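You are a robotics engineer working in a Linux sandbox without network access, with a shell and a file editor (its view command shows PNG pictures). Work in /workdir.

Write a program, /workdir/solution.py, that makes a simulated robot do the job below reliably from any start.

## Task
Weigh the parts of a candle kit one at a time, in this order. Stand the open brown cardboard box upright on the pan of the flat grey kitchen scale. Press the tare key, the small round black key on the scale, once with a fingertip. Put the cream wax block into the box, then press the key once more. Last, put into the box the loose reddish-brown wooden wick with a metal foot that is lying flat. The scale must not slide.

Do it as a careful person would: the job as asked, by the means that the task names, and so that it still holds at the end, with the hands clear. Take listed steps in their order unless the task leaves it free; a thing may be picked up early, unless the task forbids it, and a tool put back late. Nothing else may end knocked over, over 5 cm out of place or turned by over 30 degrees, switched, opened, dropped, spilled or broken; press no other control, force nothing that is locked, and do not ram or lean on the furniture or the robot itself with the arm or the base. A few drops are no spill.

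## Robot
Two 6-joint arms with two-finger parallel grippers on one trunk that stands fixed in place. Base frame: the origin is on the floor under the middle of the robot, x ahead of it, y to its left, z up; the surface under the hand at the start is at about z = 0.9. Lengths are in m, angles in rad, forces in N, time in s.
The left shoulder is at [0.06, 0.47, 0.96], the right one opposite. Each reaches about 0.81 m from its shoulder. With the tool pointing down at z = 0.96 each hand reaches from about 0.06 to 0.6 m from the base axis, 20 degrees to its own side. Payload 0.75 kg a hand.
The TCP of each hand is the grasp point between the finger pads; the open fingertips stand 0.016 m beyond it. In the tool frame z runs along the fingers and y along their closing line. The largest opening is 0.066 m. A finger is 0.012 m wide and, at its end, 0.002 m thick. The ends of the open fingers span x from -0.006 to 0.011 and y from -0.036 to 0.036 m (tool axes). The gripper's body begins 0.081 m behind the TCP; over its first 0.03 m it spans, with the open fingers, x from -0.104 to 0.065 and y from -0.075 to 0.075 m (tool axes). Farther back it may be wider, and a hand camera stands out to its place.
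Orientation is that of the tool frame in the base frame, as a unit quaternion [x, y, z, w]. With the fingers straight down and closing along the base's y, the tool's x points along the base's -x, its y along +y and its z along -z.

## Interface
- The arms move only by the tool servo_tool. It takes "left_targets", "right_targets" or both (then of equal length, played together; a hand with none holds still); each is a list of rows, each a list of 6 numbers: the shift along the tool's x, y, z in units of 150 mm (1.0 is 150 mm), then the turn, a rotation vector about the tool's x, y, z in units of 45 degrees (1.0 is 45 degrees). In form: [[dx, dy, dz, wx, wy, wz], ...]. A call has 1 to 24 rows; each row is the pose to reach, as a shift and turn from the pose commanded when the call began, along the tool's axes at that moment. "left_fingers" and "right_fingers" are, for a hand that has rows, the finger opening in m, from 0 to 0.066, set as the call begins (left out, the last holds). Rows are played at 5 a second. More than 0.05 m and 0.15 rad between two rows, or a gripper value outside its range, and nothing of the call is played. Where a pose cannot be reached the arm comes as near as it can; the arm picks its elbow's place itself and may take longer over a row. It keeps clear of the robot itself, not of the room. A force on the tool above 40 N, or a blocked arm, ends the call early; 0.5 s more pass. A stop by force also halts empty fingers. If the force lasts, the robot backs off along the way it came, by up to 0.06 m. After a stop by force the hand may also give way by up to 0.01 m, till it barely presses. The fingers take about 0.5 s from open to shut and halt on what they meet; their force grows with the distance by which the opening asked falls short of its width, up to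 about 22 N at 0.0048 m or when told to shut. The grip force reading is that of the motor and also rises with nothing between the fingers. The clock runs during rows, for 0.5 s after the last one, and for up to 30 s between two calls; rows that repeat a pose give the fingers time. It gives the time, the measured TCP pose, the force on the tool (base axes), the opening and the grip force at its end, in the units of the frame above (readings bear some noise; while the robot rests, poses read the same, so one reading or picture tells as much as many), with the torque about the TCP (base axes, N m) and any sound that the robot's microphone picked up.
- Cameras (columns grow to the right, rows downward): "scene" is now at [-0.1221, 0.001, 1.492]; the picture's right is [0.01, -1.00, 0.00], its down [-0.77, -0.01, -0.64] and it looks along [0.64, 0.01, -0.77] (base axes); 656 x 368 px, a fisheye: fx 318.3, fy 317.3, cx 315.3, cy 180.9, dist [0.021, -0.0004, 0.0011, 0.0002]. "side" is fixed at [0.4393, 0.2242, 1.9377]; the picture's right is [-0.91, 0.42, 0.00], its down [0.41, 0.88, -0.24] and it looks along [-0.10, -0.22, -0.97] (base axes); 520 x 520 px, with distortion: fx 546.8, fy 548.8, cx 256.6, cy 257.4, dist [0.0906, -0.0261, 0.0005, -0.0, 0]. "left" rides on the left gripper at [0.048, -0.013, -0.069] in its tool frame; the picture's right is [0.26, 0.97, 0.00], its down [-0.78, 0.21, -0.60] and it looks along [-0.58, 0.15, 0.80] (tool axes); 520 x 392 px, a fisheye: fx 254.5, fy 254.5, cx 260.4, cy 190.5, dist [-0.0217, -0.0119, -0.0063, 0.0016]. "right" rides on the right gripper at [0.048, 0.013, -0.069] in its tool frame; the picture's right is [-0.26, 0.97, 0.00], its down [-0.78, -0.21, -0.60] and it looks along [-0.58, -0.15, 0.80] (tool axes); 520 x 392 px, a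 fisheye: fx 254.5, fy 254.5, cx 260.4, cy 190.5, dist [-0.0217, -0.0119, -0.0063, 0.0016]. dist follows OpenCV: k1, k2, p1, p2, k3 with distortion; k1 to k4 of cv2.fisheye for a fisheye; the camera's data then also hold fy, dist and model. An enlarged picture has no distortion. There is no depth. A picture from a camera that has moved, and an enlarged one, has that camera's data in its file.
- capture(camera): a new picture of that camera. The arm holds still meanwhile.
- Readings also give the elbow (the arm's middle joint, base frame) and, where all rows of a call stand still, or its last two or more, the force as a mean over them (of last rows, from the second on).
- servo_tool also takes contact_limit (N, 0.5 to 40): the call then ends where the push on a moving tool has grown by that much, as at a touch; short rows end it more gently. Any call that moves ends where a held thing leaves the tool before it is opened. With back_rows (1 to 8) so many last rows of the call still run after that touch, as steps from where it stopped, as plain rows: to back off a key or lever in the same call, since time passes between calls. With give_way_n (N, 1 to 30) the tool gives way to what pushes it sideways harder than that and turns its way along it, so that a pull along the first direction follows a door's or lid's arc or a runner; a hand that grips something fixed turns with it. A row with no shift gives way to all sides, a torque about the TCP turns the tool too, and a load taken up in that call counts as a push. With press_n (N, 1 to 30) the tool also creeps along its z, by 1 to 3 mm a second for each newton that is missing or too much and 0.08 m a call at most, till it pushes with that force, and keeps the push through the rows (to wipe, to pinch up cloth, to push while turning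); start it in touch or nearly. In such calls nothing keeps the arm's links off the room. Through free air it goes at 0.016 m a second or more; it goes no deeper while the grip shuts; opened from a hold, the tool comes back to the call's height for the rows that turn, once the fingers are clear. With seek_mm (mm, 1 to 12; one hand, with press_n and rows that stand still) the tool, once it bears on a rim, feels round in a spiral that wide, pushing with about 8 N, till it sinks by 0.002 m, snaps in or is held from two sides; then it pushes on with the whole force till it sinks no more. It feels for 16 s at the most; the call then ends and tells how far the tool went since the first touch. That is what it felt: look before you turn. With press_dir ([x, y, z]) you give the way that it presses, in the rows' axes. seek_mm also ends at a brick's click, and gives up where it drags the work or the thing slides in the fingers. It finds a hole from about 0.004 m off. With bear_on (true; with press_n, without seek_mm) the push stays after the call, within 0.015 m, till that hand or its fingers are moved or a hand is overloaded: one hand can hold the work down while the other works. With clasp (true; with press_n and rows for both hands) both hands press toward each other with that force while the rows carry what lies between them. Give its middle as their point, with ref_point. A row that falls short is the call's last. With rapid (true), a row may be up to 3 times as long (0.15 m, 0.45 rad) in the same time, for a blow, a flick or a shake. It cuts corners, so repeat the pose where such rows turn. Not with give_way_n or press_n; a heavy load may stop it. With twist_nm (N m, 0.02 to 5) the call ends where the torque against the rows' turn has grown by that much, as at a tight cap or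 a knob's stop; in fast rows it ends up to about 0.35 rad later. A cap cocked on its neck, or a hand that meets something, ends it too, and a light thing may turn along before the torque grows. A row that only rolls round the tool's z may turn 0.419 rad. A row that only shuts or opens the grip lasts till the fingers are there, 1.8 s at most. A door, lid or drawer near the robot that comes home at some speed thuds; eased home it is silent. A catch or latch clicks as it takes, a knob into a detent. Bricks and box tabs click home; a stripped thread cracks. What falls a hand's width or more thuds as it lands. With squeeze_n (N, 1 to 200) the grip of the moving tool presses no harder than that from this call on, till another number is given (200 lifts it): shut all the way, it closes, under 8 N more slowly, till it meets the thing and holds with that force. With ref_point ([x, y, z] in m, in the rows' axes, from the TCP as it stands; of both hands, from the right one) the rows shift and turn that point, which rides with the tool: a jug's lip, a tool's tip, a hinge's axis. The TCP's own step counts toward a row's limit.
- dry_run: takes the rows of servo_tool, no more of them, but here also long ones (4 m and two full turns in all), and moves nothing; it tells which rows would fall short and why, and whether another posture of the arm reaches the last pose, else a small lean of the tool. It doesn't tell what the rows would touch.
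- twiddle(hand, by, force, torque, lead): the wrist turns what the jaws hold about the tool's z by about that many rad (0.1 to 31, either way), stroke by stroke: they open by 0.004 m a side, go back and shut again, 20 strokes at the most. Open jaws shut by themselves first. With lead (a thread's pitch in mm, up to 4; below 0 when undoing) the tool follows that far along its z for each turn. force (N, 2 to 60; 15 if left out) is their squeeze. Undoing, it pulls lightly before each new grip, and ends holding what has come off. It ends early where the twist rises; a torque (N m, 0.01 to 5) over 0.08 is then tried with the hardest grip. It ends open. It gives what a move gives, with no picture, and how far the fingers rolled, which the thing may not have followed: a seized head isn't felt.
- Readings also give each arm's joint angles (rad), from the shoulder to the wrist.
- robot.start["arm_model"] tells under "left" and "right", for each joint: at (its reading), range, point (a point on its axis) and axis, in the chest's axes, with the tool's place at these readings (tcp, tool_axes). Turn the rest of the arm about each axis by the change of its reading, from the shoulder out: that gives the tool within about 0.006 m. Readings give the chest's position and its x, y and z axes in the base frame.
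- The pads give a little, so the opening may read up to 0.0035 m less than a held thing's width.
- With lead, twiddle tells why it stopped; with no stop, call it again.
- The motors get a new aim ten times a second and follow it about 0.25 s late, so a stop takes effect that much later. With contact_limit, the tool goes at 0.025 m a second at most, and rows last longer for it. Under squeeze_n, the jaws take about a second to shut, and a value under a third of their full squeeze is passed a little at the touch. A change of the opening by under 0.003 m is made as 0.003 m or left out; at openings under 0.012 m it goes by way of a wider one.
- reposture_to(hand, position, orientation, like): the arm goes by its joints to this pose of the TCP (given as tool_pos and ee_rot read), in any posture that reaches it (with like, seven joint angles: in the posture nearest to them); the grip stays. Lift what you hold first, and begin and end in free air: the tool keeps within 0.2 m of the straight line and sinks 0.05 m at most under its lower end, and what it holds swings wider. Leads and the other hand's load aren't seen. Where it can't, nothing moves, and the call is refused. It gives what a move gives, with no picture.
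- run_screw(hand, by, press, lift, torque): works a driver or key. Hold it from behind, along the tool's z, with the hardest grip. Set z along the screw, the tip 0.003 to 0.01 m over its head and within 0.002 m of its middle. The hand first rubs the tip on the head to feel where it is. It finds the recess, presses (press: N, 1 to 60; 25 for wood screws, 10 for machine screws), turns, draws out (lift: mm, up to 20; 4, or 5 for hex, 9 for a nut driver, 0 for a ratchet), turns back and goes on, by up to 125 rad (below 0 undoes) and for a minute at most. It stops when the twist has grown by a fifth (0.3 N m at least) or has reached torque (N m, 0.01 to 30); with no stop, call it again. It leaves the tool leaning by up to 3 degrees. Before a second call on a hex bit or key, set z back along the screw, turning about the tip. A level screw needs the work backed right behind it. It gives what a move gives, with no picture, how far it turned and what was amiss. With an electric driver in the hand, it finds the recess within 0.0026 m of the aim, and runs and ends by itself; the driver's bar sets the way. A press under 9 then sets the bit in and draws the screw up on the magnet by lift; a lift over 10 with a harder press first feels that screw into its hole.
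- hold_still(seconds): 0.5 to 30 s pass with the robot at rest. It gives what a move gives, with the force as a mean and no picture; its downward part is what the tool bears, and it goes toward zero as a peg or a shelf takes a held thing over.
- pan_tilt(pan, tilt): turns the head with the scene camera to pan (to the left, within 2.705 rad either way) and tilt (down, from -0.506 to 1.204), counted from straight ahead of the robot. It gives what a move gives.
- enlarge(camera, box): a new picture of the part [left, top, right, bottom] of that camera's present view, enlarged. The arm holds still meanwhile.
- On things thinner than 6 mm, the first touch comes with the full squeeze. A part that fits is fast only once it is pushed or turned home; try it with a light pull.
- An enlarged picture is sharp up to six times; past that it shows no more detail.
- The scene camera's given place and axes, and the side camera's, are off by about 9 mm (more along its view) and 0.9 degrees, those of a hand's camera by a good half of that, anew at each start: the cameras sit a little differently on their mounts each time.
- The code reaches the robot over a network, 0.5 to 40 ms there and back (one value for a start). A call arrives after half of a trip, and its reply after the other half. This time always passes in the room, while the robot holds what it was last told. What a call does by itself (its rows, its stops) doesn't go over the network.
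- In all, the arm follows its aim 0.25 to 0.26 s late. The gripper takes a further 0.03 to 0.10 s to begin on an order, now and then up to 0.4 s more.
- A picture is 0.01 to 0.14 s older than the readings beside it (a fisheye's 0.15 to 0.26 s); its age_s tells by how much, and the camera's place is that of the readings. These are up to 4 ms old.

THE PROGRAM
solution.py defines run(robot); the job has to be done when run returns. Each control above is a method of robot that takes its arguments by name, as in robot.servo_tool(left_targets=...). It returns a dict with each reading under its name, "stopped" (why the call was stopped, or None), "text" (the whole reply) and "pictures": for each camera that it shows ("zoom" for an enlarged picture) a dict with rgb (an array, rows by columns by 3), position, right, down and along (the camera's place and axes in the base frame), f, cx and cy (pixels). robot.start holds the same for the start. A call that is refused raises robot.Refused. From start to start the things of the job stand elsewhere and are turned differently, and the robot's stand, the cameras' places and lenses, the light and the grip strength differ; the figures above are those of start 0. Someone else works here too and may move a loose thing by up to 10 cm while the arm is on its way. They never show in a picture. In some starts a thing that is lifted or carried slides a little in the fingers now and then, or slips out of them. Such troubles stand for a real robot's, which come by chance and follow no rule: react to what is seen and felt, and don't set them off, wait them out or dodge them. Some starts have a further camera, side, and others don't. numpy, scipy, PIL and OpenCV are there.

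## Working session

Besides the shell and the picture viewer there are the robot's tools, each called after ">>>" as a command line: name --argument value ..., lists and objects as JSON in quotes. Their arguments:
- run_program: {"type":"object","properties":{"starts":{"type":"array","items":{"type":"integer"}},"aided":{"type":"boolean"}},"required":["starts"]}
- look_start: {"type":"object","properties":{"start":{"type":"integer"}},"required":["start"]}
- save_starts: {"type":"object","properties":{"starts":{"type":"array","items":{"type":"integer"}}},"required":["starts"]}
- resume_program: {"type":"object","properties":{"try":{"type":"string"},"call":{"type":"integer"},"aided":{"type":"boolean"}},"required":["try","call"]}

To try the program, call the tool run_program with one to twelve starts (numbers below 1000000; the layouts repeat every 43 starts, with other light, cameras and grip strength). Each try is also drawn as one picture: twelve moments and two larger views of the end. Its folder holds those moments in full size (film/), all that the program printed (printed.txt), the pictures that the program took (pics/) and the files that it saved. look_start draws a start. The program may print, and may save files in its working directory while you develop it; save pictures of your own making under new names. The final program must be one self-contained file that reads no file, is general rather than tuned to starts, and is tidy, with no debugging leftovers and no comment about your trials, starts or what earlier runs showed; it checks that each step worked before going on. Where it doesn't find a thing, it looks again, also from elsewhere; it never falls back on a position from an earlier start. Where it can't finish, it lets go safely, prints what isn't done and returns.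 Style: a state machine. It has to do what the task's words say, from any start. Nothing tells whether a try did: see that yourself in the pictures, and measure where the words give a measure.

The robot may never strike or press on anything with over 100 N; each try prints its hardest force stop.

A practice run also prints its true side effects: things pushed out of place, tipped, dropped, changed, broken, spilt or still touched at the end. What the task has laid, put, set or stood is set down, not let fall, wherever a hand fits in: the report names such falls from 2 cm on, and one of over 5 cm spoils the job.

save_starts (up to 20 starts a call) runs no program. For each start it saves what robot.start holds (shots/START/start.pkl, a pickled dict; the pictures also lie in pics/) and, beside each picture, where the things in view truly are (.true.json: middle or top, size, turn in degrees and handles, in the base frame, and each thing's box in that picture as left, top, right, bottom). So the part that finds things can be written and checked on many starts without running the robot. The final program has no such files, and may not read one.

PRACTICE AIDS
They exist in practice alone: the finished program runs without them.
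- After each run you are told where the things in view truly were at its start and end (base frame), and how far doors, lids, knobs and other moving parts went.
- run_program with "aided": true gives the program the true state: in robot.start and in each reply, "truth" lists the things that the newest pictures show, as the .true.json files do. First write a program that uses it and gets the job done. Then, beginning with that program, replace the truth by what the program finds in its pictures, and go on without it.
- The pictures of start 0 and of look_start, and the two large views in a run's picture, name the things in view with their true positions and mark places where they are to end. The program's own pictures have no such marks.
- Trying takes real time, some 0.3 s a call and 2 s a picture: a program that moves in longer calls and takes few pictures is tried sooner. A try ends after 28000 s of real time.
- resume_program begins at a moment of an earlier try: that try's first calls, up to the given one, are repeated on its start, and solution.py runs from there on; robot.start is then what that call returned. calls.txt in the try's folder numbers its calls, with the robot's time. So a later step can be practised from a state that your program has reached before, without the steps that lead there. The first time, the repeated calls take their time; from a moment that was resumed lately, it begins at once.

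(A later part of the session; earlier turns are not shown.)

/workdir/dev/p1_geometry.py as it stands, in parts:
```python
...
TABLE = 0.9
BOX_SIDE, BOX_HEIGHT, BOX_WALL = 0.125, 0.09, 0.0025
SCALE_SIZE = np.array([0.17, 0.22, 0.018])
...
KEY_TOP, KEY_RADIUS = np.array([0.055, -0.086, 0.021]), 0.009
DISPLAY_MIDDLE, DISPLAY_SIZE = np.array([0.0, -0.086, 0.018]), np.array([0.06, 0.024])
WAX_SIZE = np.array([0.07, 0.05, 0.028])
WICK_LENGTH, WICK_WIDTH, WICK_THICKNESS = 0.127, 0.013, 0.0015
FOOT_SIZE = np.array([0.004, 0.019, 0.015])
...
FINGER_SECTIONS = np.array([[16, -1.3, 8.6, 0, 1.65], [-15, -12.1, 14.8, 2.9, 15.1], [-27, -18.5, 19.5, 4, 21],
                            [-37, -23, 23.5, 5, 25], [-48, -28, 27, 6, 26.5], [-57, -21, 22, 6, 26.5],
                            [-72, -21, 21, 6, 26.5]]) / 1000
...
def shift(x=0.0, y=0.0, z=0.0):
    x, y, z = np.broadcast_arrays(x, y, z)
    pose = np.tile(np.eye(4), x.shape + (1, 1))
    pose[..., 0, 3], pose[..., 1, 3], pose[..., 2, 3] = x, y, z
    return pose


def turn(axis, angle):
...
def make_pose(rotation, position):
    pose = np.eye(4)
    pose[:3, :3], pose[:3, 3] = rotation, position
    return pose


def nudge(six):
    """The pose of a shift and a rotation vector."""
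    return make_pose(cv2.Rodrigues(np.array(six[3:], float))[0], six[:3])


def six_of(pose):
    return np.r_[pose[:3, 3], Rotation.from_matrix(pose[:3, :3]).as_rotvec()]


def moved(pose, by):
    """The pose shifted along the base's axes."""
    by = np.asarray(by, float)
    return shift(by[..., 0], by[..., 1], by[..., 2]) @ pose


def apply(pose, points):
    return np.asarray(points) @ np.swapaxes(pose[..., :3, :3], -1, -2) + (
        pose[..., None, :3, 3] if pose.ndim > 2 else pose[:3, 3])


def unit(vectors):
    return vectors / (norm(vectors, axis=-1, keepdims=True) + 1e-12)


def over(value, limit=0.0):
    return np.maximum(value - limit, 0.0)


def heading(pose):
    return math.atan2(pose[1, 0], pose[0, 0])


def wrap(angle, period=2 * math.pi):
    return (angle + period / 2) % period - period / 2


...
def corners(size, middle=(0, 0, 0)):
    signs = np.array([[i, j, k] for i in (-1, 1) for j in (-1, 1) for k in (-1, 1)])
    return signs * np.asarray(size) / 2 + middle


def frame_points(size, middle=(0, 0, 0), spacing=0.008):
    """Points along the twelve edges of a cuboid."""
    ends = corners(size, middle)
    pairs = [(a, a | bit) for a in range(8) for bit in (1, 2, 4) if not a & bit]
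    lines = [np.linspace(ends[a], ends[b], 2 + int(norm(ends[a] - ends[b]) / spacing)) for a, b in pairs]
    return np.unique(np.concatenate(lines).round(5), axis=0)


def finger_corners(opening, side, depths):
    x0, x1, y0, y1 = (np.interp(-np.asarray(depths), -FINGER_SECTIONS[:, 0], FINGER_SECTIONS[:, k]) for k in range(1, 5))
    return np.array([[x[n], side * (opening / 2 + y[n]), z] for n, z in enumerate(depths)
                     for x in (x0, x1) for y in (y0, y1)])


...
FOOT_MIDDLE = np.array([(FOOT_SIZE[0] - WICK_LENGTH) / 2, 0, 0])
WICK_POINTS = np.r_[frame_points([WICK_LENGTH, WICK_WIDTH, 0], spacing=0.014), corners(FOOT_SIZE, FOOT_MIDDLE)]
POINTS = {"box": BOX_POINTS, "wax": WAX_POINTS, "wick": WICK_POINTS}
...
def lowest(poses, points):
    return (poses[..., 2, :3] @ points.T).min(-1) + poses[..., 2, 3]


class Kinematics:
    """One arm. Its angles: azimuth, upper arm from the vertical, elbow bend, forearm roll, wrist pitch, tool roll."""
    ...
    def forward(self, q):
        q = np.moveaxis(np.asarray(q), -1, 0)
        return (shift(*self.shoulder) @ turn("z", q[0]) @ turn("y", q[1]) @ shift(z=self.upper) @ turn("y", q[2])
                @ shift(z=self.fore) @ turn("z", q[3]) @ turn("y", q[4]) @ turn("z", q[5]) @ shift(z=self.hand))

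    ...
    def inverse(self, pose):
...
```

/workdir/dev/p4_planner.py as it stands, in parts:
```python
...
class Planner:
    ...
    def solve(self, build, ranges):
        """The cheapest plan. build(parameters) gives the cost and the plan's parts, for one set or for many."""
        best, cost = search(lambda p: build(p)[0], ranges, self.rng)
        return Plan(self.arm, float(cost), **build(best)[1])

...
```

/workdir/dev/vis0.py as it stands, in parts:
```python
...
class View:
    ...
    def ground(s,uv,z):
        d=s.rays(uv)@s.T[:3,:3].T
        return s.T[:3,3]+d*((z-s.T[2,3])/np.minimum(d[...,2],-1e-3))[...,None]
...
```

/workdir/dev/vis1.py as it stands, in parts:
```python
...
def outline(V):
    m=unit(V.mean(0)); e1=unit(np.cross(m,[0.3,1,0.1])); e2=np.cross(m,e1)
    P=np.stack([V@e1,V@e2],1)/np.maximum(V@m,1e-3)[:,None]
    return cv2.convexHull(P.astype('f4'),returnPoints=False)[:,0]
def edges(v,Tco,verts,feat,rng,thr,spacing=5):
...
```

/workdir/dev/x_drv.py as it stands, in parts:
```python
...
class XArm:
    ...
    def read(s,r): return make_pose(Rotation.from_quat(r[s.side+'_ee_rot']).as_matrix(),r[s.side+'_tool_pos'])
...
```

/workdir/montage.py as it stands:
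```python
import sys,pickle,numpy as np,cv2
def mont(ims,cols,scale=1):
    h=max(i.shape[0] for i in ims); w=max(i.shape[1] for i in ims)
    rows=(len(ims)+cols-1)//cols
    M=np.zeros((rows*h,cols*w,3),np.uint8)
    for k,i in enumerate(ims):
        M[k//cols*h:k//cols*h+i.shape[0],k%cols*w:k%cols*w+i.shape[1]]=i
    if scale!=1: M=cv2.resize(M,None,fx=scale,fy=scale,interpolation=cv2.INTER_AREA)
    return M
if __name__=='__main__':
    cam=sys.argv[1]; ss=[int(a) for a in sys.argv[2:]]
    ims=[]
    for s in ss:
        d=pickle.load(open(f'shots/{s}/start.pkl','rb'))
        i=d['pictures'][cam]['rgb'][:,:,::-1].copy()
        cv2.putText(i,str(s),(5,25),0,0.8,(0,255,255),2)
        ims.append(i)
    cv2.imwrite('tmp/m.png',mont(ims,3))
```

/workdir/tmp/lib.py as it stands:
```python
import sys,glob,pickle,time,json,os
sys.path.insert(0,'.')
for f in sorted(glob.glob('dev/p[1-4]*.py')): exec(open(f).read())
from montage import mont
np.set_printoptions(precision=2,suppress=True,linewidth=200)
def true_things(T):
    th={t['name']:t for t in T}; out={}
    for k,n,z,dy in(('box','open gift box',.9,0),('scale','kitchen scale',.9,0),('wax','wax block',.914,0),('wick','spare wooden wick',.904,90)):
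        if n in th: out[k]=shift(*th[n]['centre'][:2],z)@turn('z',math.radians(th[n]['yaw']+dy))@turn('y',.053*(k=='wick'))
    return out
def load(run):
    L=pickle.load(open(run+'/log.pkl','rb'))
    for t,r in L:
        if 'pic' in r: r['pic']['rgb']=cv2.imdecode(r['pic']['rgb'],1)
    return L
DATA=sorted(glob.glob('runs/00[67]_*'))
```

```bash
cd /workdir
python3 - <<'E'
import re
s=open('dev/p1_geometry.py').read()
s=s.replace('''def nudge(six):
    """The pose of a shift and a rotation vector."""
    return make_pose(cv2.Rodrigues(np.array(six[3:], float))[0], six[:3])
''','''def nudge(six):
    """The pose of a shift and a rotation vector."""
    six = np.array(six, float)
    pose = shift(six[..., 0], six[..., 1], six[..., 2])
    pose[..., :3, :3] = Rotation.from_rotvec(six[..., 3:]).as_matrix()
    return pose


def nudged(pose, six):
    """The pose shifted along, and turned on the spot about, its parent's axes."""
    return shift(*pose[:3, 3]) @ nudge(six) @ make_pose(pose[:3, :3], 0)
''')
open('dev/p1_geometry.py','w').write(s)
E
cat > dev/p2_vision.py <<'E'


# ---------------------------------------------------------------- pictures

def tint(colour):
    """Brightness, redness and yellowness of white-balanced colours. Shadows leave the last two alone."""
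    level = colour.mean(-1)
    return level, (colour[..., 0] - colour[..., 1]) / (level + 0.02), (colour[..., 1] - colour[..., 2]) / (level + 0.02)


def looks_like(kind, colour):
    level, red, yellow = tint(colour)
    if kind == "box":
        return (level > 0.1) & (yellow > 0.16) & (red > 0.4 * yellow) & (red < 1.05 * yellow)
    if kind == "wick":
        return (level > 0.1) & (red > 0.19) & (red > 1.1 * yellow) & (red < 2.1 * yellow)
    if kind == "wax":
        return (level > 0.4) & (yellow > 0.06) & (yellow < 0.19) & (np.abs(red - 0.03) < 0.05)
    if kind == "display":
        return (level > 0.3) & (red < -0.055) & (yellow > 0.03)
    return (level < 0.36) & ((red + yellow) * level < 0.045)


class View:
    """A picture, white-balanced on the bench top, with its lens and its camera's nominal pose."""
    ANGLES = np.linspace(0, 1.5, 1501)

    def __init__(self, picture, camera):
        self.camera = camera
        axes = np.column_stack([picture["right"], picture["down"], picture["along"]])
        self.nominal = make_pose(Rotation.from_matrix(axes).as_matrix(), picture["position"])
        self.focal = np.array([picture["f"], picture.get("fy", picture["f"])])
        self.centre = np.array([picture["cx"], picture["cy"]])
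        if picture.get("model") == "fisheye":
            stretch = np.polyval(np.r_[np.asarray(picture["dist"])[::-1], 1], self.ANGLES ** 2)
            self.radius = np.maximum.accumulate(self.ANGLES * stretch)
        else:
            self.radius = np.tan(self.ANGLES)
        rgb = np.asarray(picture["rgb"], np.float32)
        self.size = np.array(rgb.shape[1::-1])
        self.colour = cv2.GaussianBlur(rgb / self.white(rgb), (0, 0), 0.8)

    @staticmethod
    def white(rgb):
        """The colour of the bench top: the bright, nearly neutral pixels."""
        pixels = rgb[::4, ::4].reshape(-1, 3)
        neutral = pixels[(pixels.min(1) > 0.8 * pixels.max(1)) & (pixels.min(1) > 70)]
        if len(neutral) < 200:
            return np.full(3, 230, np.float32)
        level = neutral.mean(1)
        return np.median(neutral[(level >= np.percentile(level, 60)) & (level <= np.percentile(level, 92))], 0)

    def pixels(self, points):
        """Where points in the camera's frame appear."""
        off = np.hypot(points[..., 0], points[..., 1]) + 1e-12
        radius = np.interp(np.arctan2(off, points[..., 2]), self.ANGLES, self.radius)
        return self.centre + self.focal * points[..., :2] * (radius / off)[..., None]

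    def rays(self, pixels):
        off = (np.asarray(pixels, float) - self.centre) / self.focal
        radius = norm(off, axis=-1, keepdims=True) + 1e-12
        angle = np.interp(radius, self.radius, self.ANGLES)
        return np.concatenate([off * np.sin(angle) / radius, np.cos(angle)], -1)

    def sample(self, pixels):
        """The colours at the pixels; black off the picture."""
        where = [pixels[..., 1], pixels[..., 0]]
        return np.stack([map_coordinates(self.colour[..., k], where, order=1) for k in range(3)], -1)

    def blobs(self, kind, least):
        """The contours of the patches of a colour that have at least so many pixels."""
        mask = cv2.morphologyEx(looks_like(kind, self.colour).astype(np.uint8), cv2.MORPH_OPEN, np.ones((3, 3)))
        contours = cv2.findContours(mask, cv2.RETR_EXTERNAL, cv2.CHAIN_APPROX_NONE)[0]
        return [contour[:, 0] for contour in contours if cv2.contourArea(contour) >= least]


class Outline:
    """A convex part of one colour: its corners, the radius that rounds them, and corners that aren't its true end."""

    def __init__(self, kind, points, rounding=0.0, open_end=None):
        self.kind, self.points, self.rounding = kind, np.asarray(points), rounding
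        self.open_end = np.zeros(len(self.points), bool) if open_end is None else open_end(self.points)

    def rim(self, view, pose):
        """Samples of the silhouette at a pose in the camera's frame: their edges' ends, pixels and outward normals."""
        points = apply(pose, self.points)
        middle = unit(points.mean(0))
        across = unit(np.cross(middle, [0.3, 1, 0.1]))
        flat = points @ np.column_stack([across, np.cross(middle, across)]) / np.maximum(points @ middle, 1e-3)[:, None]
        hull = cv2.convexHull(flat.astype(np.float32), returnPoints=False)[:, 0]
        ends, shares = [], []
        for a, b in zip(hull, np.roll(hull, -1)):
            if not (self.open_end[a] and self.open_end[b]):
                count = int(np.clip(norm(np.diff(view.pixels(points[[a, b]]), axis=0)) / 4, 1, 40))
                ends += [(a, b) if np.cross(points[a], points[b]) @ middle < 0 else (b, a)] * count
                shares += list((np.arange(count) + 0.5) / count)
        ends, shares = np.array(ends), np.array(shares)[:, None]
        first, second = points[ends[:, 0]], points[ends[:, 1]]
        outward = unit(np.cross(first, second))
        spots = first + shares * (second - first) + self.rounding * outward
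        pixels = view.pixels(spots)
        normals = unit(view.pixels(spots + 1e-4 * unit(second - first)) - pixels)[:, ::-1] * [1, -1]
        normals *= np.sign((normals * (view.pixels(spots + 1e-4 * outward) - pixels)).sum(-1, keepdims=True))
        return ends, norm(spots, axis=-1), pixels, normals

    def trace(self, view, pose, reach):
        """Looks for the silhouette within so many pixels. Returns the Edges found."""
        ends, distances, pixels, normals = self.rim(view, pose)

        def colours(offsets):
            return view.sample(pixels[:, None] + normals[:, None] * offsets[..., None])

        steps = np.arange(-reach - 4, reach + 5.0)
        inside = looks_like(self.kind, colours(steps))
        windows = np.lib.stride_tricks.sliding_window_view(inside, 9, axis=1)
        scores = windows @ (np.array([1, 1, 1, 1, 0, -1, -1, -1, -1]) / 4) - 0.1 * np.abs(steps[4:-4]) / reach
        offsets = steps[4 + scores.argmax(1)]
        dark = self.kind in ("key", "finger")
        for _ in range(3):
            profile = colours(offsets[:, None] + np.linspace(-3.5, 3.5, 15))
            inner, outer = profile[:, :2].mean(1), profile[:, -2:].mean(1)
            contrast = inner - outer
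            weights = contrast - (0.0 if dark else 0.85) * contrast.mean(-1, keepdims=True)
            cover = ((profile - outer[:, None]) * weights[:, None]).sum(-1) / ((contrast * weights).sum(-1)[:, None] + 1e-9)
            offsets = offsets + 7.5 * (np.clip(cover, -0.2, 1.2).mean(1) - 0.5)
        found = (scores.max(1) > 0.6) & looks_like(self.kind, inner) & ~looks_like("black", outer)
        if dark:
            found &= (contrast.mean(-1) < -0.12) & (inner.max(-1) > 0.02)
        beside = colours(np.array([-3.0, 3.0]))
        hidden = looks_like("black", beside)[:, 1:].any(1) if dark else looks_like("black", beside).any(1)
        rays = view.rays(pixels + normals * offsets[:, None])
        return Edges(self, view, ends[found], distances[found], rays[found], int((~hidden & ~found).sum()), len(found))


class Edges:
    """Rays to points on a silhouette, with the corners of the edge that each belongs to."""

    def __init__(self, outline, view, ends, distances, rays, missing, wanted):
        self.outline, self.ends, self.distances, self.rays = outline, ends, distances, rays
        self.missing, self.wanted, self.focal = missing, wanted, view.focal[0]

    def misfit(self, poses):
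        """By how many pixels the rays pass outside the silhouette, for a stack of poses in the camera's frame."""
        points = apply(poses, self.outline.points)
        outward = unit(np.cross(points[:, self.ends[:, 0]], points[:, self.ends[:, 1]]))
        return self.focal * ((outward * self.rays).sum(-1) - self.outline.rounding / self.distances)


KEY_RING = np.array([[math.cos(angle), math.sin(angle), 0] for angle in np.arange(16) * math.pi / 8]) * (KEY_RADIUS + 0.0002)
OUTLINES = {
    "box": [Outline("box", corners([BOX_SIDE, BOX_SIDE, BOX_HEIGHT], [0, 0, BOX_HEIGHT / 2]))],
    "scale": [Outline("display", corners([*DISPLAY_SIZE, 0.0002], DISPLAY_MIDDLE)),
              Outline("key", np.r_[KEY_RING + KEY_TOP - [0, 0, 0.0005], KEY_RING + KEY_TOP - [0, 0, 0.003]])],
    "wax": [Outline("wax", corners(WAX_SIZE - 2 * WAX_ROUNDING), WAX_ROUNDING)],
    "wick": [Outline("wick", corners([WICK_LENGTH - 0.004, WICK_WIDTH, WICK_THICKNESS], [0.002, 0, 0]),
                     open_end=lambda points: points[:, 0] < 0)],
}


def finger_outlines(opening):
    return [Outline("finger", finger_corners(opening, side, FINGER_SECTIONS[:2, 0]),
                    open_end=lambda points: points[:, 2] < 0) for side in (-1, 1)]
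E
sed -i 's/^WAX_SIZE = .*/WAX_SIZE, WAX_ROUNDING = np.array([0.07, 0.05, 0.028]), 0.003/' dev/p1_geometry.py
cat > dev/p3_map.py <<'E'


# ---------------------------------------------------------------- the map

def sigmas(position, degrees):
    """Standard deviations of a shift (given in mm) and a turn."""
    return np.r_[np.broadcast_to(position, 3) / 1000, np.radians(np.broadcast_to(degrees, 3))]


class Map:
    """A Kalman filter over the things' poses and the errors of the cameras and arms, in blocks of six numbers."""
    WANDER = sigmas(1.3, 0.35)

    def __init__(self, arms):
        self.arms = arms
        self.blocks, self.state, self.covariance = {}, np.zeros(0), np.zeros((0, 0))
        self.anchors, self.holders, self.last_angles = {}, {}, {}
        self.reset("scene", sigmas([5, 5, 9], 0.55))
        for side, arm in arms.items():
            self.reset((side, "joints"), np.radians([1.5, 1.5, 1.5, 3.0, 2.0, 3.0]))
            self.reset((side, "base"), sigmas(4, 0.9))
            self.reset((side, "mount"), sigmas([3.5, 3.5, 6.5], 0.4))
            self.reset((side, "wander"), self.WANDER)
            self.last_angles[side] = arm.angles

    def reset(self, name, deviations):
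        if name not in self.blocks:
            self.blocks[name] = slice(len(self.state), len(self.state) + 6)
            self.state, self.covariance = np.pad(self.state, (0, 6)), np.pad(self.covariance, (0, 6))
        block = self.blocks[name]
        self.state[block] = self.covariance[block] = self.covariance[:, block] = 0
        self.covariance[block, block] = np.diag(deviations ** 2)

    def loosen(self, name, deviations):
        self.covariance[self.blocks[name], self.blocks[name]] += np.diag(deviations ** 2)

    def place(self, name, pose, deviations, holder=None):
        """Enters a thing at a pose in the base frame or, with a holder, in the frame of that side's tool."""
        self.anchors[name], self.holders[name] = pose, holder
        self.reset(name, deviations)

    def forget(self, name):
        self.anchors.pop(name, None)

    def part(self, name, state=None):
        return (self.state if state is None else state)[..., self.blocks[name]]

    def base_error(self, side, state=None):
        shoulder = self.arms[side].chain.shoulder
        return shift(*shoulder) @ nudge(self.part((side, "base"), state)) @ shift(*-shoulder)

    def tool(self, side, angles=None, state=None):
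        """Where a tool truly is at these joint readings."""
        angles = self.arms[side].angles if angles is None else angles
        return (self.base_error(side, state) @ self.arms[side].chain.forward(angles + self.part((side, "joints"), state))
                @ nudge(self.part((side, "wander"), state)))

    def uncorrected(self, side, poses):
        return inv(self.base_error(side)) @ poses @ inv(nudge(self.part((side, "wander"))))

    def angles_for(self, side, poses):
        """The joint readings at which a tool truly has these poses."""
        return self.arms[side].chain.inverse(self.uncorrected(side, poses)) - self.part((side, "joints"))

    def anchored(self, name, state=None):
        return nudged(self.anchors[name], self.part(name, state))

    def pose(self, name, state=None):
        holder = self.holders[name]
        return self.anchored(name, state) if holder is None else self.tool(holder, None, state) @ self.anchored(name, state)

    def things(self):
        """The poses of the things that aren't in a hand."""
        return {name: self.pose(name) for name in self.anchors if self.holders[name] is None}

    def mount(self, side, state=None):
        return self.arms[side].camera @ nudge(self.part((side, "mount"), state))

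    def camera(self, view, state=None):
        if view.camera == "scene":
            return view.nominal @ nudge(self.part("scene", state))
        arm = self.arms[view.camera]
        return self.tool(arm.side, arm.chain.inverse(view.nominal @ inv(arm.camera)), state) @ self.mount(arm.side, state)

    def in_camera(self, view, name, state=None):
        if name == "fingers":
            return inv(self.mount(view.camera, state))
        if self.holders[name] == view.camera:
            return inv(self.mount(view.camera, state)) @ self.anchored(name, state)
        return inv(self.camera(view, state)) @ self.pose(name, state)

    def pixels(self, view, points):
        return view.pixels(apply(inv(self.camera(view)), points))

    def age(self):
        """Lets each arm's error at its last posture fade with the way that it has gone since."""
        for side, arm in self.arms.items():
            kept = math.exp(-norm((arm.angles - self.last_angles[side]) * [1, 1, 0.7, 0.5, 0.5, 0.3]) / 0.6)
            block = self.blocks[side, "wander"]
            self.state[block] *= kept
            self.covariance[block] *= kept
            self.covariance[:, block] *= kept
            self.loosen((side, "wander"), self.WANDER * math.sqrt(1 - kept ** 2))
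            self.last_angles[side] = arm.angles

    def observe(self, view, name, least_seen=0.25):
        """Fits a thing's outlines to a picture. Returns whether they fit; the map changes only if they do."""
        outlines = finger_outlines(self.arms[view.camera].opening) if name == "fingers" else OUTLINES[name]
        self.age()
        self.reset("picture", sigmas(0.3, 0.06))
        self.reset("fringe", np.full(6, 0.3 + 0.0002 * view.focal[0] / norm(self.in_camera(view, name)[:3, 3])))
        information = inv(self.covariance)
        probes = np.r_[np.zeros((1, len(self.state))), 1e-6 * np.eye(len(self.state))]

        def relative(states):
            return nudge(self.part("picture", states)) @ self.in_camera(view, name, states)

        state = self.state.copy()
        pixels = view.pixels(apply(relative(state + probes), outlines[0].points))
        if not (np.abs(pixels[0] - view.size / 2) < view.size / 2).all(-1).any():
            return False
        slopes = (pixels[1:] - pixels[0]).reshape(len(state), -1) / 1e-6
        reach = np.clip(3 * np.sqrt(np.median((slopes * (self.covariance @ slopes)).sum(0))), 4, 60)
        for reach in [round(reach * 0.6 ** k) for k in range(-1, 7) if reach * 0.6 ** k > 3] + [3, 3]:
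            traced = [outline.trace(view, relative(state), reach) for outline in outlines]
            if sum(len(edges.rays) for edges in traced) < 12:
                return False
            for _ in range(3):
                poses, fringes = relative(state + probes), self.part("fringe", state + probes)
                misfits = np.concatenate([edges.misfit(poses) - fringes[:, k, None] for k, edges in enumerate(traced)], 1)
                slopes, tolerance = (misfits[1:] - misfits[0]) / 1e-6, max(0.7, reach / 4)
                weights = min(1.0, 60 / misfits.shape[1]) / (tolerance ** 2 + misfits[0] ** 2)
                normal = information + (slopes * weights) @ slopes.T
                state = state - np.linalg.solve(normal, information @ (state - self.state) + slopes @ (weights * misfits[0]))
        agreeing = int((np.abs(misfits[0]) < 1.2 + 0.0006 * view.focal[0] / traced[0].distances.mean()).sum()) if len(
            traced[0].rays) else 0
        in_sight = misfits.shape[1] + sum(edges.missing for edges in traced)
        surprise = (state - self.state) @ information @ (state - self.state)
        self.last_fit = (name, view.camera, agreeing, in_sight, sum(e.wanted for e in traced), round(surprise, 1), round(float(np.median(np.abs(misfits[0]))), 2), self.part("fringe", state)[:2].round(2))
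        if agreeing < max(0.62 * in_sight, least_seen * sum(edges.wanted for edges in traced)) or surprise > 40:
            return False
        covariance = inv(normal)
        self.state, self.covariance = state, (covariance + covariance.T) / 2
        return True
E
cat > tmp/j.py <<'E'
exec(open('tmp/lib.py').read())
class A:
    def __init__(s,st,side,pic):
        s.side=side; s.chain=Kinematics(st,side); s.angles=pic['q']; s.opening=pic['width']
        s.camera=inv(s.chain.forward(pic['q']))@View(pic['pic'],side).nominal
ims=[]
for run in DATA[int(sys.argv[1]):int(sys.argv[2])]:
    L=load(run); st=L[0][1]; arms={r['side']:A(st,r['side'],r) for t,r in L if t=='park'}; M=Map(arms); t0=time.time(); print(run)
    for t,r in L:
        if t=='zoom':
            n=r['name']; th=true_things(r['truth']); v=View(r['pic'],'scene')
            if n=='scale': T0=true_things([r for t,r in L if t=='scene'][0]['truth'])
            M.place(n,T0[n],sigmas([10,10,.3],[.3,.3,4])); M.last_fit=None; ok=M.observe(v,n); print('  ',ok,M.last_fit)
        if t=='hand':
            a=arms[r['side']]; a.angles=r['q']; a.opening=r['width']; v=View(r['pic'],a.side); th=true_things(r['truth'])
            for n in th:
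                if norm(th[n][:3,3]-T0[n][:3,3])>.01: M.place(n,th[n],sigmas([10,10,.3],[.3,.3,4])); T0[n]=th[n]
            im=r['pic']['rgb'][:,:,::-1].copy(); o=''
            for n in ['fingers',r['name']]+[k for k in('box','scale','wax','wick') if k!=r['name']]:
                M.last_fit=None; ok=M.observe(v,n)
                if M.last_fit: f=M.last_fit; o+=f" {'+' if ok else '-'}{n} {f[2]}/{f[3]}/{f[4]} s{f[5]:.0f} m{f[6]} f{f[7][0]}|"
                if ok:
                    for ol in(finger_outlines(a.opening) if n=='fingers' else OUTLINES[n]):
                        for p in ol.rim(v,M.in_camera(v,n))[2]: cv2.circle(im,tuple(np.round(p).astype(int)),1,(0,255,0),-1)
            print('   ',a.side[0],o); ims.append(im)
    print('  err mm',{n:np.r_[(M.pose(n)[:3,3]-T0[n][:3,3])*1000,math.degrees(heading(M.pose(n))-heading(T0[n]))].round(1) for n in T0},'%.1fs'%(time.time()-t0))
cv2.imwrite('tmp/m.png',mont(ims[:12],4,.8))
E
python3 tmp/j.py 0 3
```

```text
runs/006_start43
   True ('scale', 'scene', 100, 106, 106, np.float64(0.7), 0.24, array([ 0.04, -0.24]))
   True ('box', 'scene', 222, 222, 225, np.float64(3.2), 0.2, array([-0.16,  0.  ]))
   True ('wax', 'scene', 116, 116, 116, np.float64(2.4), 0.14, array([-0.86,  0.  ]))
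   True ('wick', 'scene', 85, 88, 88, np.float64(3.1), 0.12, array([1.42, 0.  ]))
    l  +fingers 63/63/75 s9 m0.1 f0.02| +box 63/66/155 s1 m0.12 f0.09| -scale 17/38/38 s1 m0.43 f-0.19| +wax 15/16/19 s2 m0.33 f0.37|
    l  +fingers 64/64/75 s0 m0.08 f-0.05| +box 112/116/185 s2 m0.11 f0.34| -scale 18/37/37 s4 m0.36 f0.08| +wax 14/15/18 s0 m0.15 f0.26|
    r  +fingers 87/87/87 s0 m0.08 f-0.18| +wax 68/68/68 s4 m0.16 f-0.7| -scale 22/44/44 s1 m0.26 f-0.05| +wick 56/56/56 s3 m0.08 f0.67|
    r  +fingers 86/86/87 s0 m0.09 f-0.1| +wax 90/90/90 s2 m0.13 f-0.6| -box 14/15/61 s2 m0.12 f-0.25| -scale 22/45/45 s1 m0.32 f-0.03| +wick 50/52/55 s3 m0.07 f0.71|
    r  +fingers 74/74/86 s0 m0.08 f-0.24| +wick 38/41/82 s4 m0.08 f1.0| +box 20/20/61 s1 m0.17 f0.08| +scale 42/53/53 s2 m0.16 f0.08|
    r  +fingers 83/83/86 s0 m0.07 f-0.23| +wick 48/50/88 s4 m0.1 f1.29| +scale 49/53/53 s2 m0.21 f-0.29|
  err mm {'box': array([-0.3,  1.9, -0.1,  0.6]), 'scale': array([1.5, 2.1, 0.1, 0.9]), 'wax': array([ 3.4,  2.6, -0. ,  0.9]), 'wick': array([2.1, 1.3, 0. , 0.4])} 1.5s
runs/006_start44
   True ('scale', 'scene', 125, 125, 125, np.float64(0.9), 0.21, array([-0.02, -0.55]))
   True ('box', 'scene', 202, 203, 226, np.float64(1.4), 0.22, array([-0.2,  0. ]))
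   True ('wax', 'scene', 122, 123, 123, np.float64(2.5), 0.17, array([-0.93,  0.  ]))
   True ('wick', 'scene', 85, 89, 89, np.float64(2.9), 0.12, array([1.4, 0. ]))
    l  +fingers 70/92/95 s2 m0.1 f-0.01| +box 123/124/148 s6 m0.12 f0.25| -scale 12/38/38 s1 m0.95 f0.13|
    l  +fingers 71/95/95 s0 m0.08 f-0.09| +box 87/90/160 s4 m0.12 f0.12| -scale 10/37/37 s3 m1.1 f-0.08|
    r  +fingers 85/85/86 s3 m0.07 f-0.18| +wax 68/68/68 s0 m0.13 f-0.27| -scale 11/28/40 s3 m0.52 f0.02| +wick 54/54/54 s3 m0.09 f0.77|
    r  +fingers 85/85/86 s0 m0.07 f-0.15| +wax 96/96/96 s3 m0.17 f0.02| -scale 10/31/42 s5 m0.95 f0.2| +wick 60/60/60 s5 m0.07 f0.93|
    r  +fingers 66/75/84 s0 m0.08 f-0.07| +wick 64/66/66 s2 m0.1 f0.76| +wax 27/28/39 s1 m0.08 f0.19|
    r  +fingers 78/83/84 s0 m0.07 f-0.14| +wick 73/76/76 s3 m0.12 f0.93| +wax 30/30/41 s2 m0.19 f0.45|
  err mm {'box': array([  5. , -13.5,   0. ,  -1.1]), 'scale': array([ 0.1,  0.3,  0. , -0.9]), 'wax': array([-0.4, -1.2, -0. , -0.7]), 'wick': array([-2.2, -0.5,  0. , -0.3])} 1.4s
runs/007_start46
   True ('scale', 'scene', 91, 97, 97, np.float64(0.6), 0.25, array([-0.26, -0.13]))
   True ('box', 'scene', 228, 228, 228, np.float64(5.3), 0.25, array([-0.48,  0.  ]))
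   True ('wax', 'scene', 126, 126, 126, np.float64(5.2), 0.25, array([-1.21,  0.  ]))
   True ('wick', 'scene', 84, 88, 88, np.float64(2.0), 0.13, array([1.12, 0.  ]))
    r  +fingers 86/86/86 s4 m0.07 f-0.1| +box 64/64/175 s5 m0.07 f0.03|
    r  +fingers 70/86/86 s0 m0.07 f-0.14| +box 85/88/210 s1 m0.14 f0.14|
    r  +fingers 79/82/88 s0 m0.09 f-0.09| +wax 66/69/69 s2 m0.13 f-0.4| +box 31/31/56 s0 m0.06 f-0.12| +scale 26/37/37 s2 m0.25 f0.06| +wick 54/55/55 s5 m0.22 f1.03|
    r  +fingers 78/81/88 s0 m0.08 f0.08| +wax 82/83/83 s7 m0.42 f-0.51| +box 34/34/57 s1 m0.1 f-0.11| -scale 12/37/37 s1 m0.32 f0.26| +wick 48/49/50 s4 m0.26 f1.01|
    r  +fingers 86/86/86 s0 m0.09 f-0.17| +wick 71/73/73 s4 m0.09 f0.83| -scale 0/43/45 s1 m0.11 f0.0|
    r  +fingers 86/86/86 s0 m0.08 f-0.15| +wick 71/73/85 s3 m0.07 f1.08| +box 23/24/78 s1 m0.24 f-0.09|
  err mm {'box': array([-0.4,  0.5, -0.1, -0.1]), 'scale': array([ 1.3,  1.5, -0. , -0.3]), 'wax': array([ 1.1,  2.2,  0.1, -0.5]), 'wick': array([-0.5,  0.6,  0. ,  0.3])} 1.2s
```

```bash
cd /workdir && cat > tmp/k.py <<'E'
exec(open('tmp/j.py').read().split('ims=[]')[0])
Ls=[load(r) for r in DATA[:8]]
V={}
def view(r,c):
    if id(r) not in V: V[id(r)]=View(r['pic'],c)
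    return V[id(r)]
def run_all(name):
    out=[];err=[]
    for L in Ls:
        st=L[0][1]; arms={r['side']:A(st,r['side'],r) for t,r in L if t=='park'}; M=Map(arms); T0=true_things([r for t,r in L if t=='scene'][0]['truth'])
        for t,r in L:
            if t=='zoom':
                n=r['name']; M.place(n,T0[n],sigmas([.5,.5,.2],[.2,.2,.4]))
                if M.observe(view(r,'scene'),n) and n==name: f=M.last_fit; out.append((0,f[5],f[6],f[7][0]))
            if t=='hand' and r['side']=='right':
                a=arms[r['side']]; a.angles=r['q']; a.opening=r['width']
                for n in [r['name']]+[k for k in('box','wax','wick') if k!=r['name']]:
                    if M.observe(view(r,a.side),n) and n==name==r['name']: f=M.last_fit; out.append((1,f[5],f[6],f[7][0]))
    out=np.array(out); return [out[out[:,0]==k,1:].mean(0) for k in(0,1)]
if sys.argv[1]=='wax':
  for r,d in((.003,0),(.004,0),(.005,0),(.006,0),(.004,.0005)):
    OUTLINES['wax']=[Outline('wax',corners(WAX_SIZE-2*r-d),r)]; print(r,d,run_all('wax'),flush=True)
else:
  for w,l,z,t in((.014,.127,0,.001),(.015,.127,0,.001),(.015,.125,0,.001),(.015,.127,.001,.001),(.015,.127,-.001,.001)):
    OUTLINES['wick']=[Outline("wick", corners([l-.004,w,t],[.002,0,z]),open_end=lambda points: points[:, 0] < 0)]; print(w,l,z,run_all('wick'),flush=True)
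E
python3 tmp/k.py wax > tmp/o1.txt & python3 tmp/k.py wick; wait; cat tmp/o1.txt; python3 - <<'E'
import cv2,glob
from montage import mont
ims=[]
for f in sorted(glob.glob('runs/007*/pics/015_zoom.png'))[:6]: ims.append(cv2.resize(cv2.imread(f)[350:560,250:460],None,fx=2,fy=2,interpolation=cv2.INTER_CUBIC))
cv2.imwrite('tmp/m.png',mont(ims,3))
E
```

```text
0.014 0.127 0 [array([1.09, 0.13, 0.29]), array([1.06, 0.08, 0.24])]
0.015 0.127 0 [array([ 1.63,  0.17, -0.83]), array([ 1.33,  0.07, -0.37])]
0.015 0.125 0 [array([ 1.52,  0.18, -0.84]), array([ 1.44,  0.08, -0.38])]
0.015 0.127 0.001 [array([ 2.3 ,  0.17, -0.85]), array([ 1.43,  0.07, -0.4 ])]
0.015 0.127 -0.001 [array([ 1.6 ,  0.17, -0.82]), array([ 1.27,  0.07, -0.34])]
0.003 0 [array([ 4.41,  0.22, -1.13]), array([ 2.53,  0.18, -0.22])]
0.004 0 [array([ 2.1 ,  0.16, -0.42]), array([ 2.51,  0.18, -0.23])]
0.005 0 [array([2.09, 0.15, 0.29]), array([ 2.53,  0.17, -0.21])]
0.006 0 [array([4.56, 0.18, 1.  ]), array([ 2.62,  0.16, -0.2 ])]
0.004 0.0005 [array([1.87, 0.15, 0.32]), array([ 2.26,  0.17, -0.07])]
```

View /workdir/tmp/m.png

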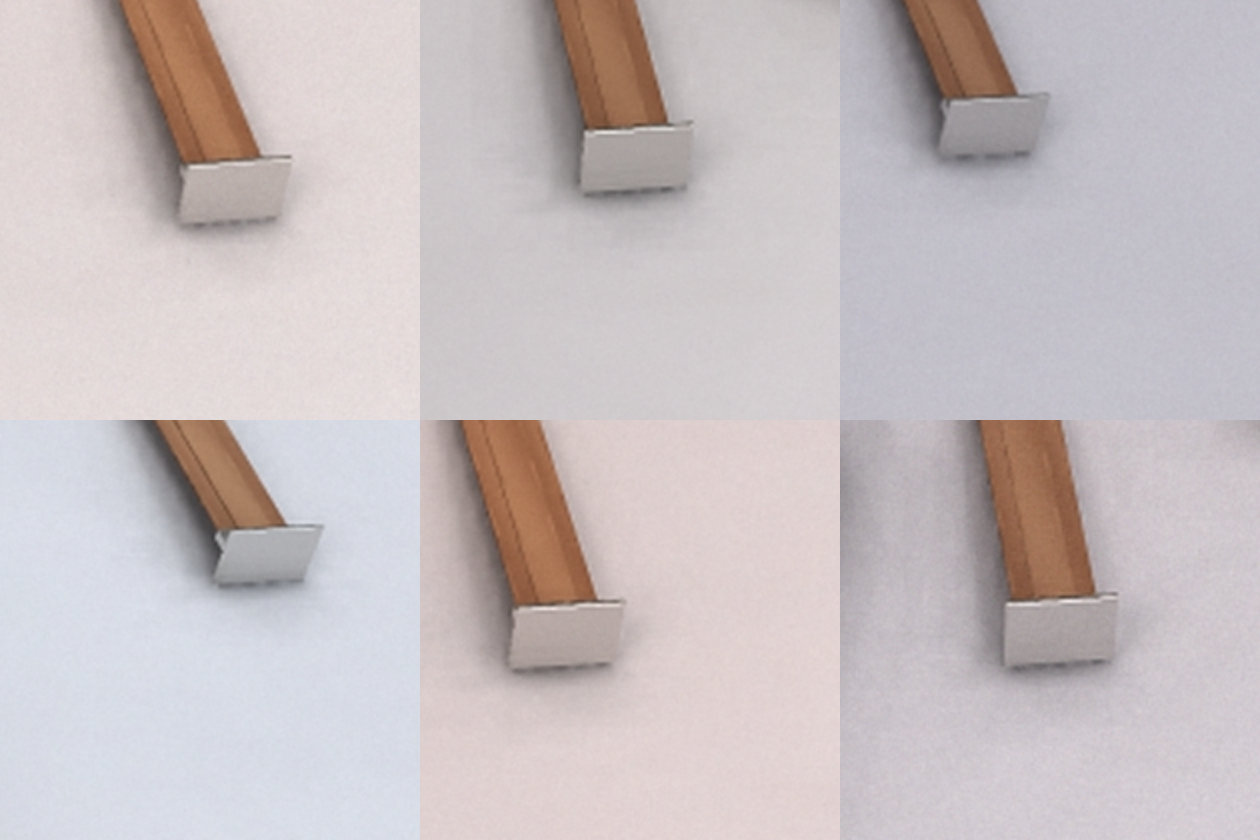

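```bash
cd /workdir && python3 - <<'E'
s=open('dev/p1_geometry.py').read()
s=s.replace("np.array([0.07, 0.05, 0.028]), 0.003","np.array([0.07, 0.05, 0.028]), 0.0045").replace("0.127, 0.013, 0.0015","0.127, 0.0143, 0.001")
open('dev/p1_geometry.py','w').write(s)
s=open('dev/p3_map.py').read()
a=s.index("    def observe(")
s=s[:a]+'''    def observe(self, view, name, outlines=None):
        """Fits a thing's outlines to a picture and learns from those that fit. Returns how many do."""
        if outlines is None:
            outlines = finger_outlines(self.arms[view.camera].opening) if name == "fingers" else OUTLINES[name]
        self.age()
        self.reset("picture", sigmas(0.3, 0.06))
        millimetre = 0.001 * view.focal[0] / norm(self.in_camera(view, name)[:3, 3])
        self.reset("fringe", np.full(6, 0.3 + 0.2 * millimetre))
        information = inv(self.covariance)
        probes = np.r_[np.zeros((1, len(self.state))), 1e-6 * np.eye(len(self.state))]

        def relative(states):
            return nudge(self.part("picture", states)) @ self.in_camera(view, name, states)

        state = self.state.copy()
        pixels = view.pixels(apply(relative(state + probes), outlines[0].points))
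        if not (np.abs(pixels[0] - view.size / 2) < view.size / 2).all(-1).any():
            return 0
        slopes = (pixels[1:] - pixels[0]).reshape(len(state), -1) / 1e-6
        doubt = np.clip(3 * np.sqrt(np.median((slopes * (self.covariance @ slopes)).sum(0))), 4, 50)
        for reach in [round(doubt * 0.6 ** k) for k in range(-1, 7) if doubt * 0.6 ** k > 3] + [3, 3]:
            traced = [outline.trace(view, relative(state), reach) for outline in outlines]
            if sum(len(edges.rays) for edges in traced) < 10:
                return 0
            for _ in range(3):
                poses, fringes = relative(state + probes), self.part("fringe", state + probes)
                parts = [edges.misfit(poses) - fringes[:, k, None] for k, edges in enumerate(traced)]
                misfits = np.concatenate(parts, 1)
                slopes = (misfits[1:] - misfits[0]) / 1e-6
                weights = min(1.0, 60 / misfits.shape[1]) / (max(0.7, reach / 4) ** 2 + misfits[0] ** 2)
                normal = information + (slopes * weights) @ slopes.T
                state = state - np.linalg.solve(normal, information @ (state - self.state) + slopes @ (weights * misfits[0]))
        fitting = [edges.outline for edges, part in zip(traced, parts)
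                   if edges.convincing((np.abs(part[0]) < 1.0 + 0.4 * millimetre).sum())]
        self.last_fit = (name, [(int((np.abs(part[0]) < 1.0 + 0.4 * millimetre).sum()), len(e.rays) + e.missing, e.wanted) for e, part in zip(traced, parts)], round(float((state - self.state) @ information @ (state - self.state))), round(float(np.median(np.abs(misfits[0]))), 2))  # DEBUG
        if len(fitting) < len(outlines):
            return self.observe(view, name, fitting) if fitting else 0
        if (state - self.state) @ information @ (state - self.state) > 35:
            return 0
        covariance = inv(normal)
        self.state, self.covariance = state, (covariance + covariance.T) / 2
        return len(fitting)


# ---------------------------------------------------------------- finding things

def resting(attitude, points):
    return shift(z=-lowest(attitude, points)) @ attitude


WICK_SLOPE = math.asin((FOOT_SIZE[2] - WICK_THICKNESS) / 2 / WICK_LENGTH)
ATTITUDES = {
    "box": [np.eye(4)],
    "scale": [np.eye(4)],
    "wax": [resting(attitude, corners(WAX_SIZE)) for attitude in (np.eye(4), turn("x", math.pi / 2), turn("y", math.pi / 2))],
    "wick": [resting(turn("y", WICK_SLOPE), WICK_POINTS)],
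}


def candidates(view, camera, name, ground):
    """Resting poses of a thing that explain a patch of its colour, the best first. ground(position) is a height."""
    outline, eye = OUTLINES[name][0], camera[:3, 3]
    directions = turn("z", np.arange(24) * math.pi / 12)[:, :2, 0]
    yaws = turn("z", np.arange(90) * math.pi / 45)
    size = norm(np.ptp(outline.points, axis=0))

    def cast(rays, height):
        return eye[:2] + rays[..., :2] * (height - eye[2]) / np.minimum(rays[..., 2:], -1e-3)

    found = []
    for contour in view.blobs(outline.kind, 60):
        rays = view.rays(contour) @ camera[:3, :3].T
        height = TABLE + outline.points[:, 2].mean() + ATTITUDES[name][0][2, 3]
        patch = cast(rays, height)
        middle = patch.mean(0)
        if not (0.15 < middle[0] < 0.9 and abs(middle[1]) < 0.8 and 0.4 < norm(np.ptp(patch, axis=0)) / size < 2):
            continue
        extent = (patch @ directions.T).max(0)
        floor = TABLE if name == "scale" else ground(middle)
        for rank, attitude in enumerate(ATTITUDES[name]):
            poses = shift(*middle, floor) @ yaws @ attitude
            for _ in range(4):
                shadow = cast(apply(poses, outline.points) - eye, height)
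                misfit = extent - (shadow @ directions.T).max(1) - outline.rounding
                poses = moved(poses, np.pad(misfit @ directions / 12, ((0, 0), (0, 1))))
            scores = np.abs(misfit).mean(1) / size + 0.004 * rank
            best = scores.argmin()
            choices = [best, (best + 45) % 90] if name in ("scale", "wick") else [best]
            choices.sort(key=lambda k: end_brightness(view, camera, name, poses[k]))
            found += [(scores[best], poses[k]) for k in choices[:1] if scores[best] < 0.1]
    return [pose for _, pose in sorted(found, key=lambda entry: entry[0])]


def end_brightness(view, camera, name, pose):
    """How bright it is where the dark end of a thing would be: the scale's key, or the wick's foot with its shadow."""
    if name == "scale":
        points = KEY_TOP + 0.7 * KEY_RING
    else:
        points = np.concatenate([frame_points([0.004, width, 0.014], FOOT_MIDDLE - [0.002, 0, 0], 0.003) for width in (0.01, 0.022)])
    colours = view.sample(view.pixels(apply(inv(camera) @ pose, points)))
    return np.where(looks_like("wick", colours), 0.9, colours.mean(-1)).mean()


class Clutter:
    """How high other things on the bench can be at most: whatever is seen against bare bench is empty space."""
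    CELL, ORIGIN, SHAPE, TOP = 0.01, np.array([0.1, -0.85]), (85, 150), 0.24

    def __init__(self, view, camera, things):
        smooth = cv2.GaussianBlur(view.colour, (0, 0), 1.0)
        level, red, yellow = tint(smooth)
        contrast = cv2.morphologyEx(level, cv2.MORPH_GRADIENT, np.ones((3, 3)))
        taken = ((level < 0.6) | (np.hypot(red, yellow) > 0.045) | (contrast > 0.05)).astype(np.uint8)
        for name, pose in things.items():
            points = corners(SCALE_SIZE, [0, 0, SCALE_SIZE[2] / 2]) if name == "scale" else POINTS[name]
            hull = cv2.convexHull(view.pixels(apply(inv(camera) @ pose, points)).astype(np.int32))
            cv2.fillConvexPoly(taken, hull, 0)
            cv2.polylines(taken, [hull], True, 0, 15)
        taken = cv2.morphologyEx(cv2.morphologyEx(taken, cv2.MORPH_CLOSE, np.ones((13, 13))), cv2.MORPH_OPEN, np.ones((5, 5)))
        cells = np.stack(np.meshgrid(*map(np.arange, self.SHAPE), np.arange(0.0, self.TOP / self.CELL), indexing="ij"), -1)
        pixels = view.pixels(apply(inv(camera), cells * self.CELL + [*self.ORIGIN, TABLE + 0.003]))
        blocked = map_coordinates(taken, [pixels[..., 1], pixels[..., 0]], order=0, cval=1)
        self.heights = np.cumprod(blocked, -1).sum(-1) * self.CELL
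        self.room = cv2.distanceTransform((self.heights == 0).astype(np.uint8), cv2.DIST_L2, 5) * self.CELL
        self.taken = taken  # DEBUG

    def lookup(self, grid, points):
        cells = np.clip(((points[..., :2] - self.ORIGIN) / self.CELL + 0.5).astype(int), 0, np.array(self.SHAPE) - 1)
        return grid[cells[..., 0], cells[..., 1]]

    def depth(self, poses, points):
        """How far points that ride on each pose dip, at most, into space that may be taken."""
        placed = apply(poses, points)
        return over(TABLE + self.lookup(self.heights, placed) - placed[..., 2]).max(-1)
'''
open('dev/p3_map.py','w').write(s)
s=open('dev/p2_vision.py').read()
s=s.replace('''

KEY_RING''','''
    def convincing(self, agreeing):
        """Whether so many well-fitting points make up most of what is in sight, and a fair part of the whole."""
        return agreeing >= max(0.62 * (len(self.rays) + self.missing), 0.2 * self.wanted)


KEY_RING''',1)
open('dev/p2_vision.py','w').write(s)
E
cat > tmp/l.py <<'E'
exec(open('tmp/j.py').read().split('ims=[]')[0])
ims=[]
for run in DATA:
    L=load(run); st=L[0][1]; arms={r['side']:A(st,r['side'],r) for t,r in L if t=='park'}; M=Map(arms); t0=time.time(); o=run[-2:]
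    T0=true_things([r for t,r in L if t=='scene'][0]['truth']); W=[View(r['pic'],'scene') for t,r in L if t=='wide']; Z={r['name']:View(r['pic'],'scene') for t,r in L if t=='zoom'}
    for n in('scale','box','wax','wick'):
        o+=f' | {n}'
        for w in W:
            C=candidates(w,M.camera(w),n,lambda p:TABLE)
            o+=' ['+' '.join('%d/%d'%(norm(c[:3,3]-T0[n][:3,3])*1000,math.degrees(wrap(heading(c)-heading(T0[n]),{'box':math.pi/2,'wax':math.pi}.get(n,2*math.pi)))) for c in C)+']'
            for c in C[:1]:
                if n in M.anchors: continue
                M.place(n,c,sigmas([5,5,.3],[.3,.3,4])); k=M.observe(Z[n],n); o+=f' ok{k}'
                if not k: M.forget(n)
    print(o,'%.1fs'%(time.time()-t0))
    if len(ims)<8:
        for w in W:
            c=Clutter(w,M.camera(w),M.things()); im=(w.colour[:,:,::-1]*200).clip(0,255).astype('u1'); im[c.taken>0,2]=255; ims.append(im)
cv2.imwrite('tmp/m.png',mont(ims,4,.6))
E
python3 tmp/l.py
```

```text
43 | scale [3/1 356/-5] ok2 [171/-178 190/170] | box [6/0] ok1 [] | wax [] [4/2 34/-2 17/-74] ok1 | wick [] [2/0] ok1 0.8s
44 | scale [2/-1 479/-12 639/99] ok2 [483/-12 175/179] | box [1/-2] ok1 [] | wax [] [4/-4 20/15 37/-12] ok1 | wick [] [2/0] ok1 0.9s
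46 | scale [6/0 423/99] ok2 [263/11] | box [8/1] ok1 [] | wax [165/65] ok0 [3/-2 21/-2 164/-90 160/-38 159/65] ok1 | wick [] [3/0] ok1 1.0s
48 | scale [9/2 406/-2] ok2 [] | box [6/0] ok1 [] | wax [] [11/1 11/4 25/-82] ok1 | wick [] [10/0] ok1 0.8s
49 | scale [193/178] ok1 [21/0 508/162] | box [23/-1] ok1 [] | wax [] [19/-4 16/-4 420/-69 402/-77 420/67 28/82] ok1 | wick [] [18/0] ok1 0.8s
50 | scale [] [15/0 368/-180] ok2 | box [10/-2] ok1 [] | wax [843/-58 832/-86] ok0 [9/1 15/4] ok1 | wick [] [6/0] ok1 0.8s
56 | scale [419/-86] ok0 [15/2 247/94] ok2 | box [22/0] ok1 [] | wax [] [16/2 25/-13 285/-66 39/9 280/-78] ok1 | wick [] [14/0] ok1 0.7s
58 | scale [2/2 511/-162 625/-1] ok2 [] | box [4/-1] ok1 [] | wax [] [1/-2 30/-2 15/1] ok1 | wick [] [1/0] ok1 0.5s
60 | scale [26/2 321/106 531/-145] ok2 [306/111] | box [16/2] ok1 [] | wax [] [17/0 245/84 23/4 382/44 11/15 237/76] ok1 | wick [] [17/0] ok1 0.5s
63 | scale [] [11/3 316/-80] ok2 | box [19/0] ok1 [6/5] | wax [876/21] ok0 [11/0 22/-3] ok1 | wick [] [13/0] ok1 0.5s
66 | scale [12/-2 291/160 384/92] ok2 [] | box [10/-1] ok1 [] | wax [] [12/0 28/-3 445/-19] ok1 | wick [] [11/0] ok1 0.5s
71 | scale [14/0 440/5 581/97 636/117] ok2 [281/-175 725/60] | box [17/2] ok1 [] | wax [] [40/-1 10/-1 25/-1] ok1 | wick [] [13/0] ok1 0.6s
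80 | scale [15/0 465/2 671/114] ok2 [298/-176] | box [17/2] ok1 [] | wax [568/9] ok0 [14/-1 31/-5 324/74] ok1 | wick [] [15/0] ok1 0.5s
82 | scale [28/0 431/-172] ok2 [] | box [20/0] ok1 [] | wax [] [23/-2 15/-2 21/73] ok1 | wick [] [23/0] ok1 0.5s
```

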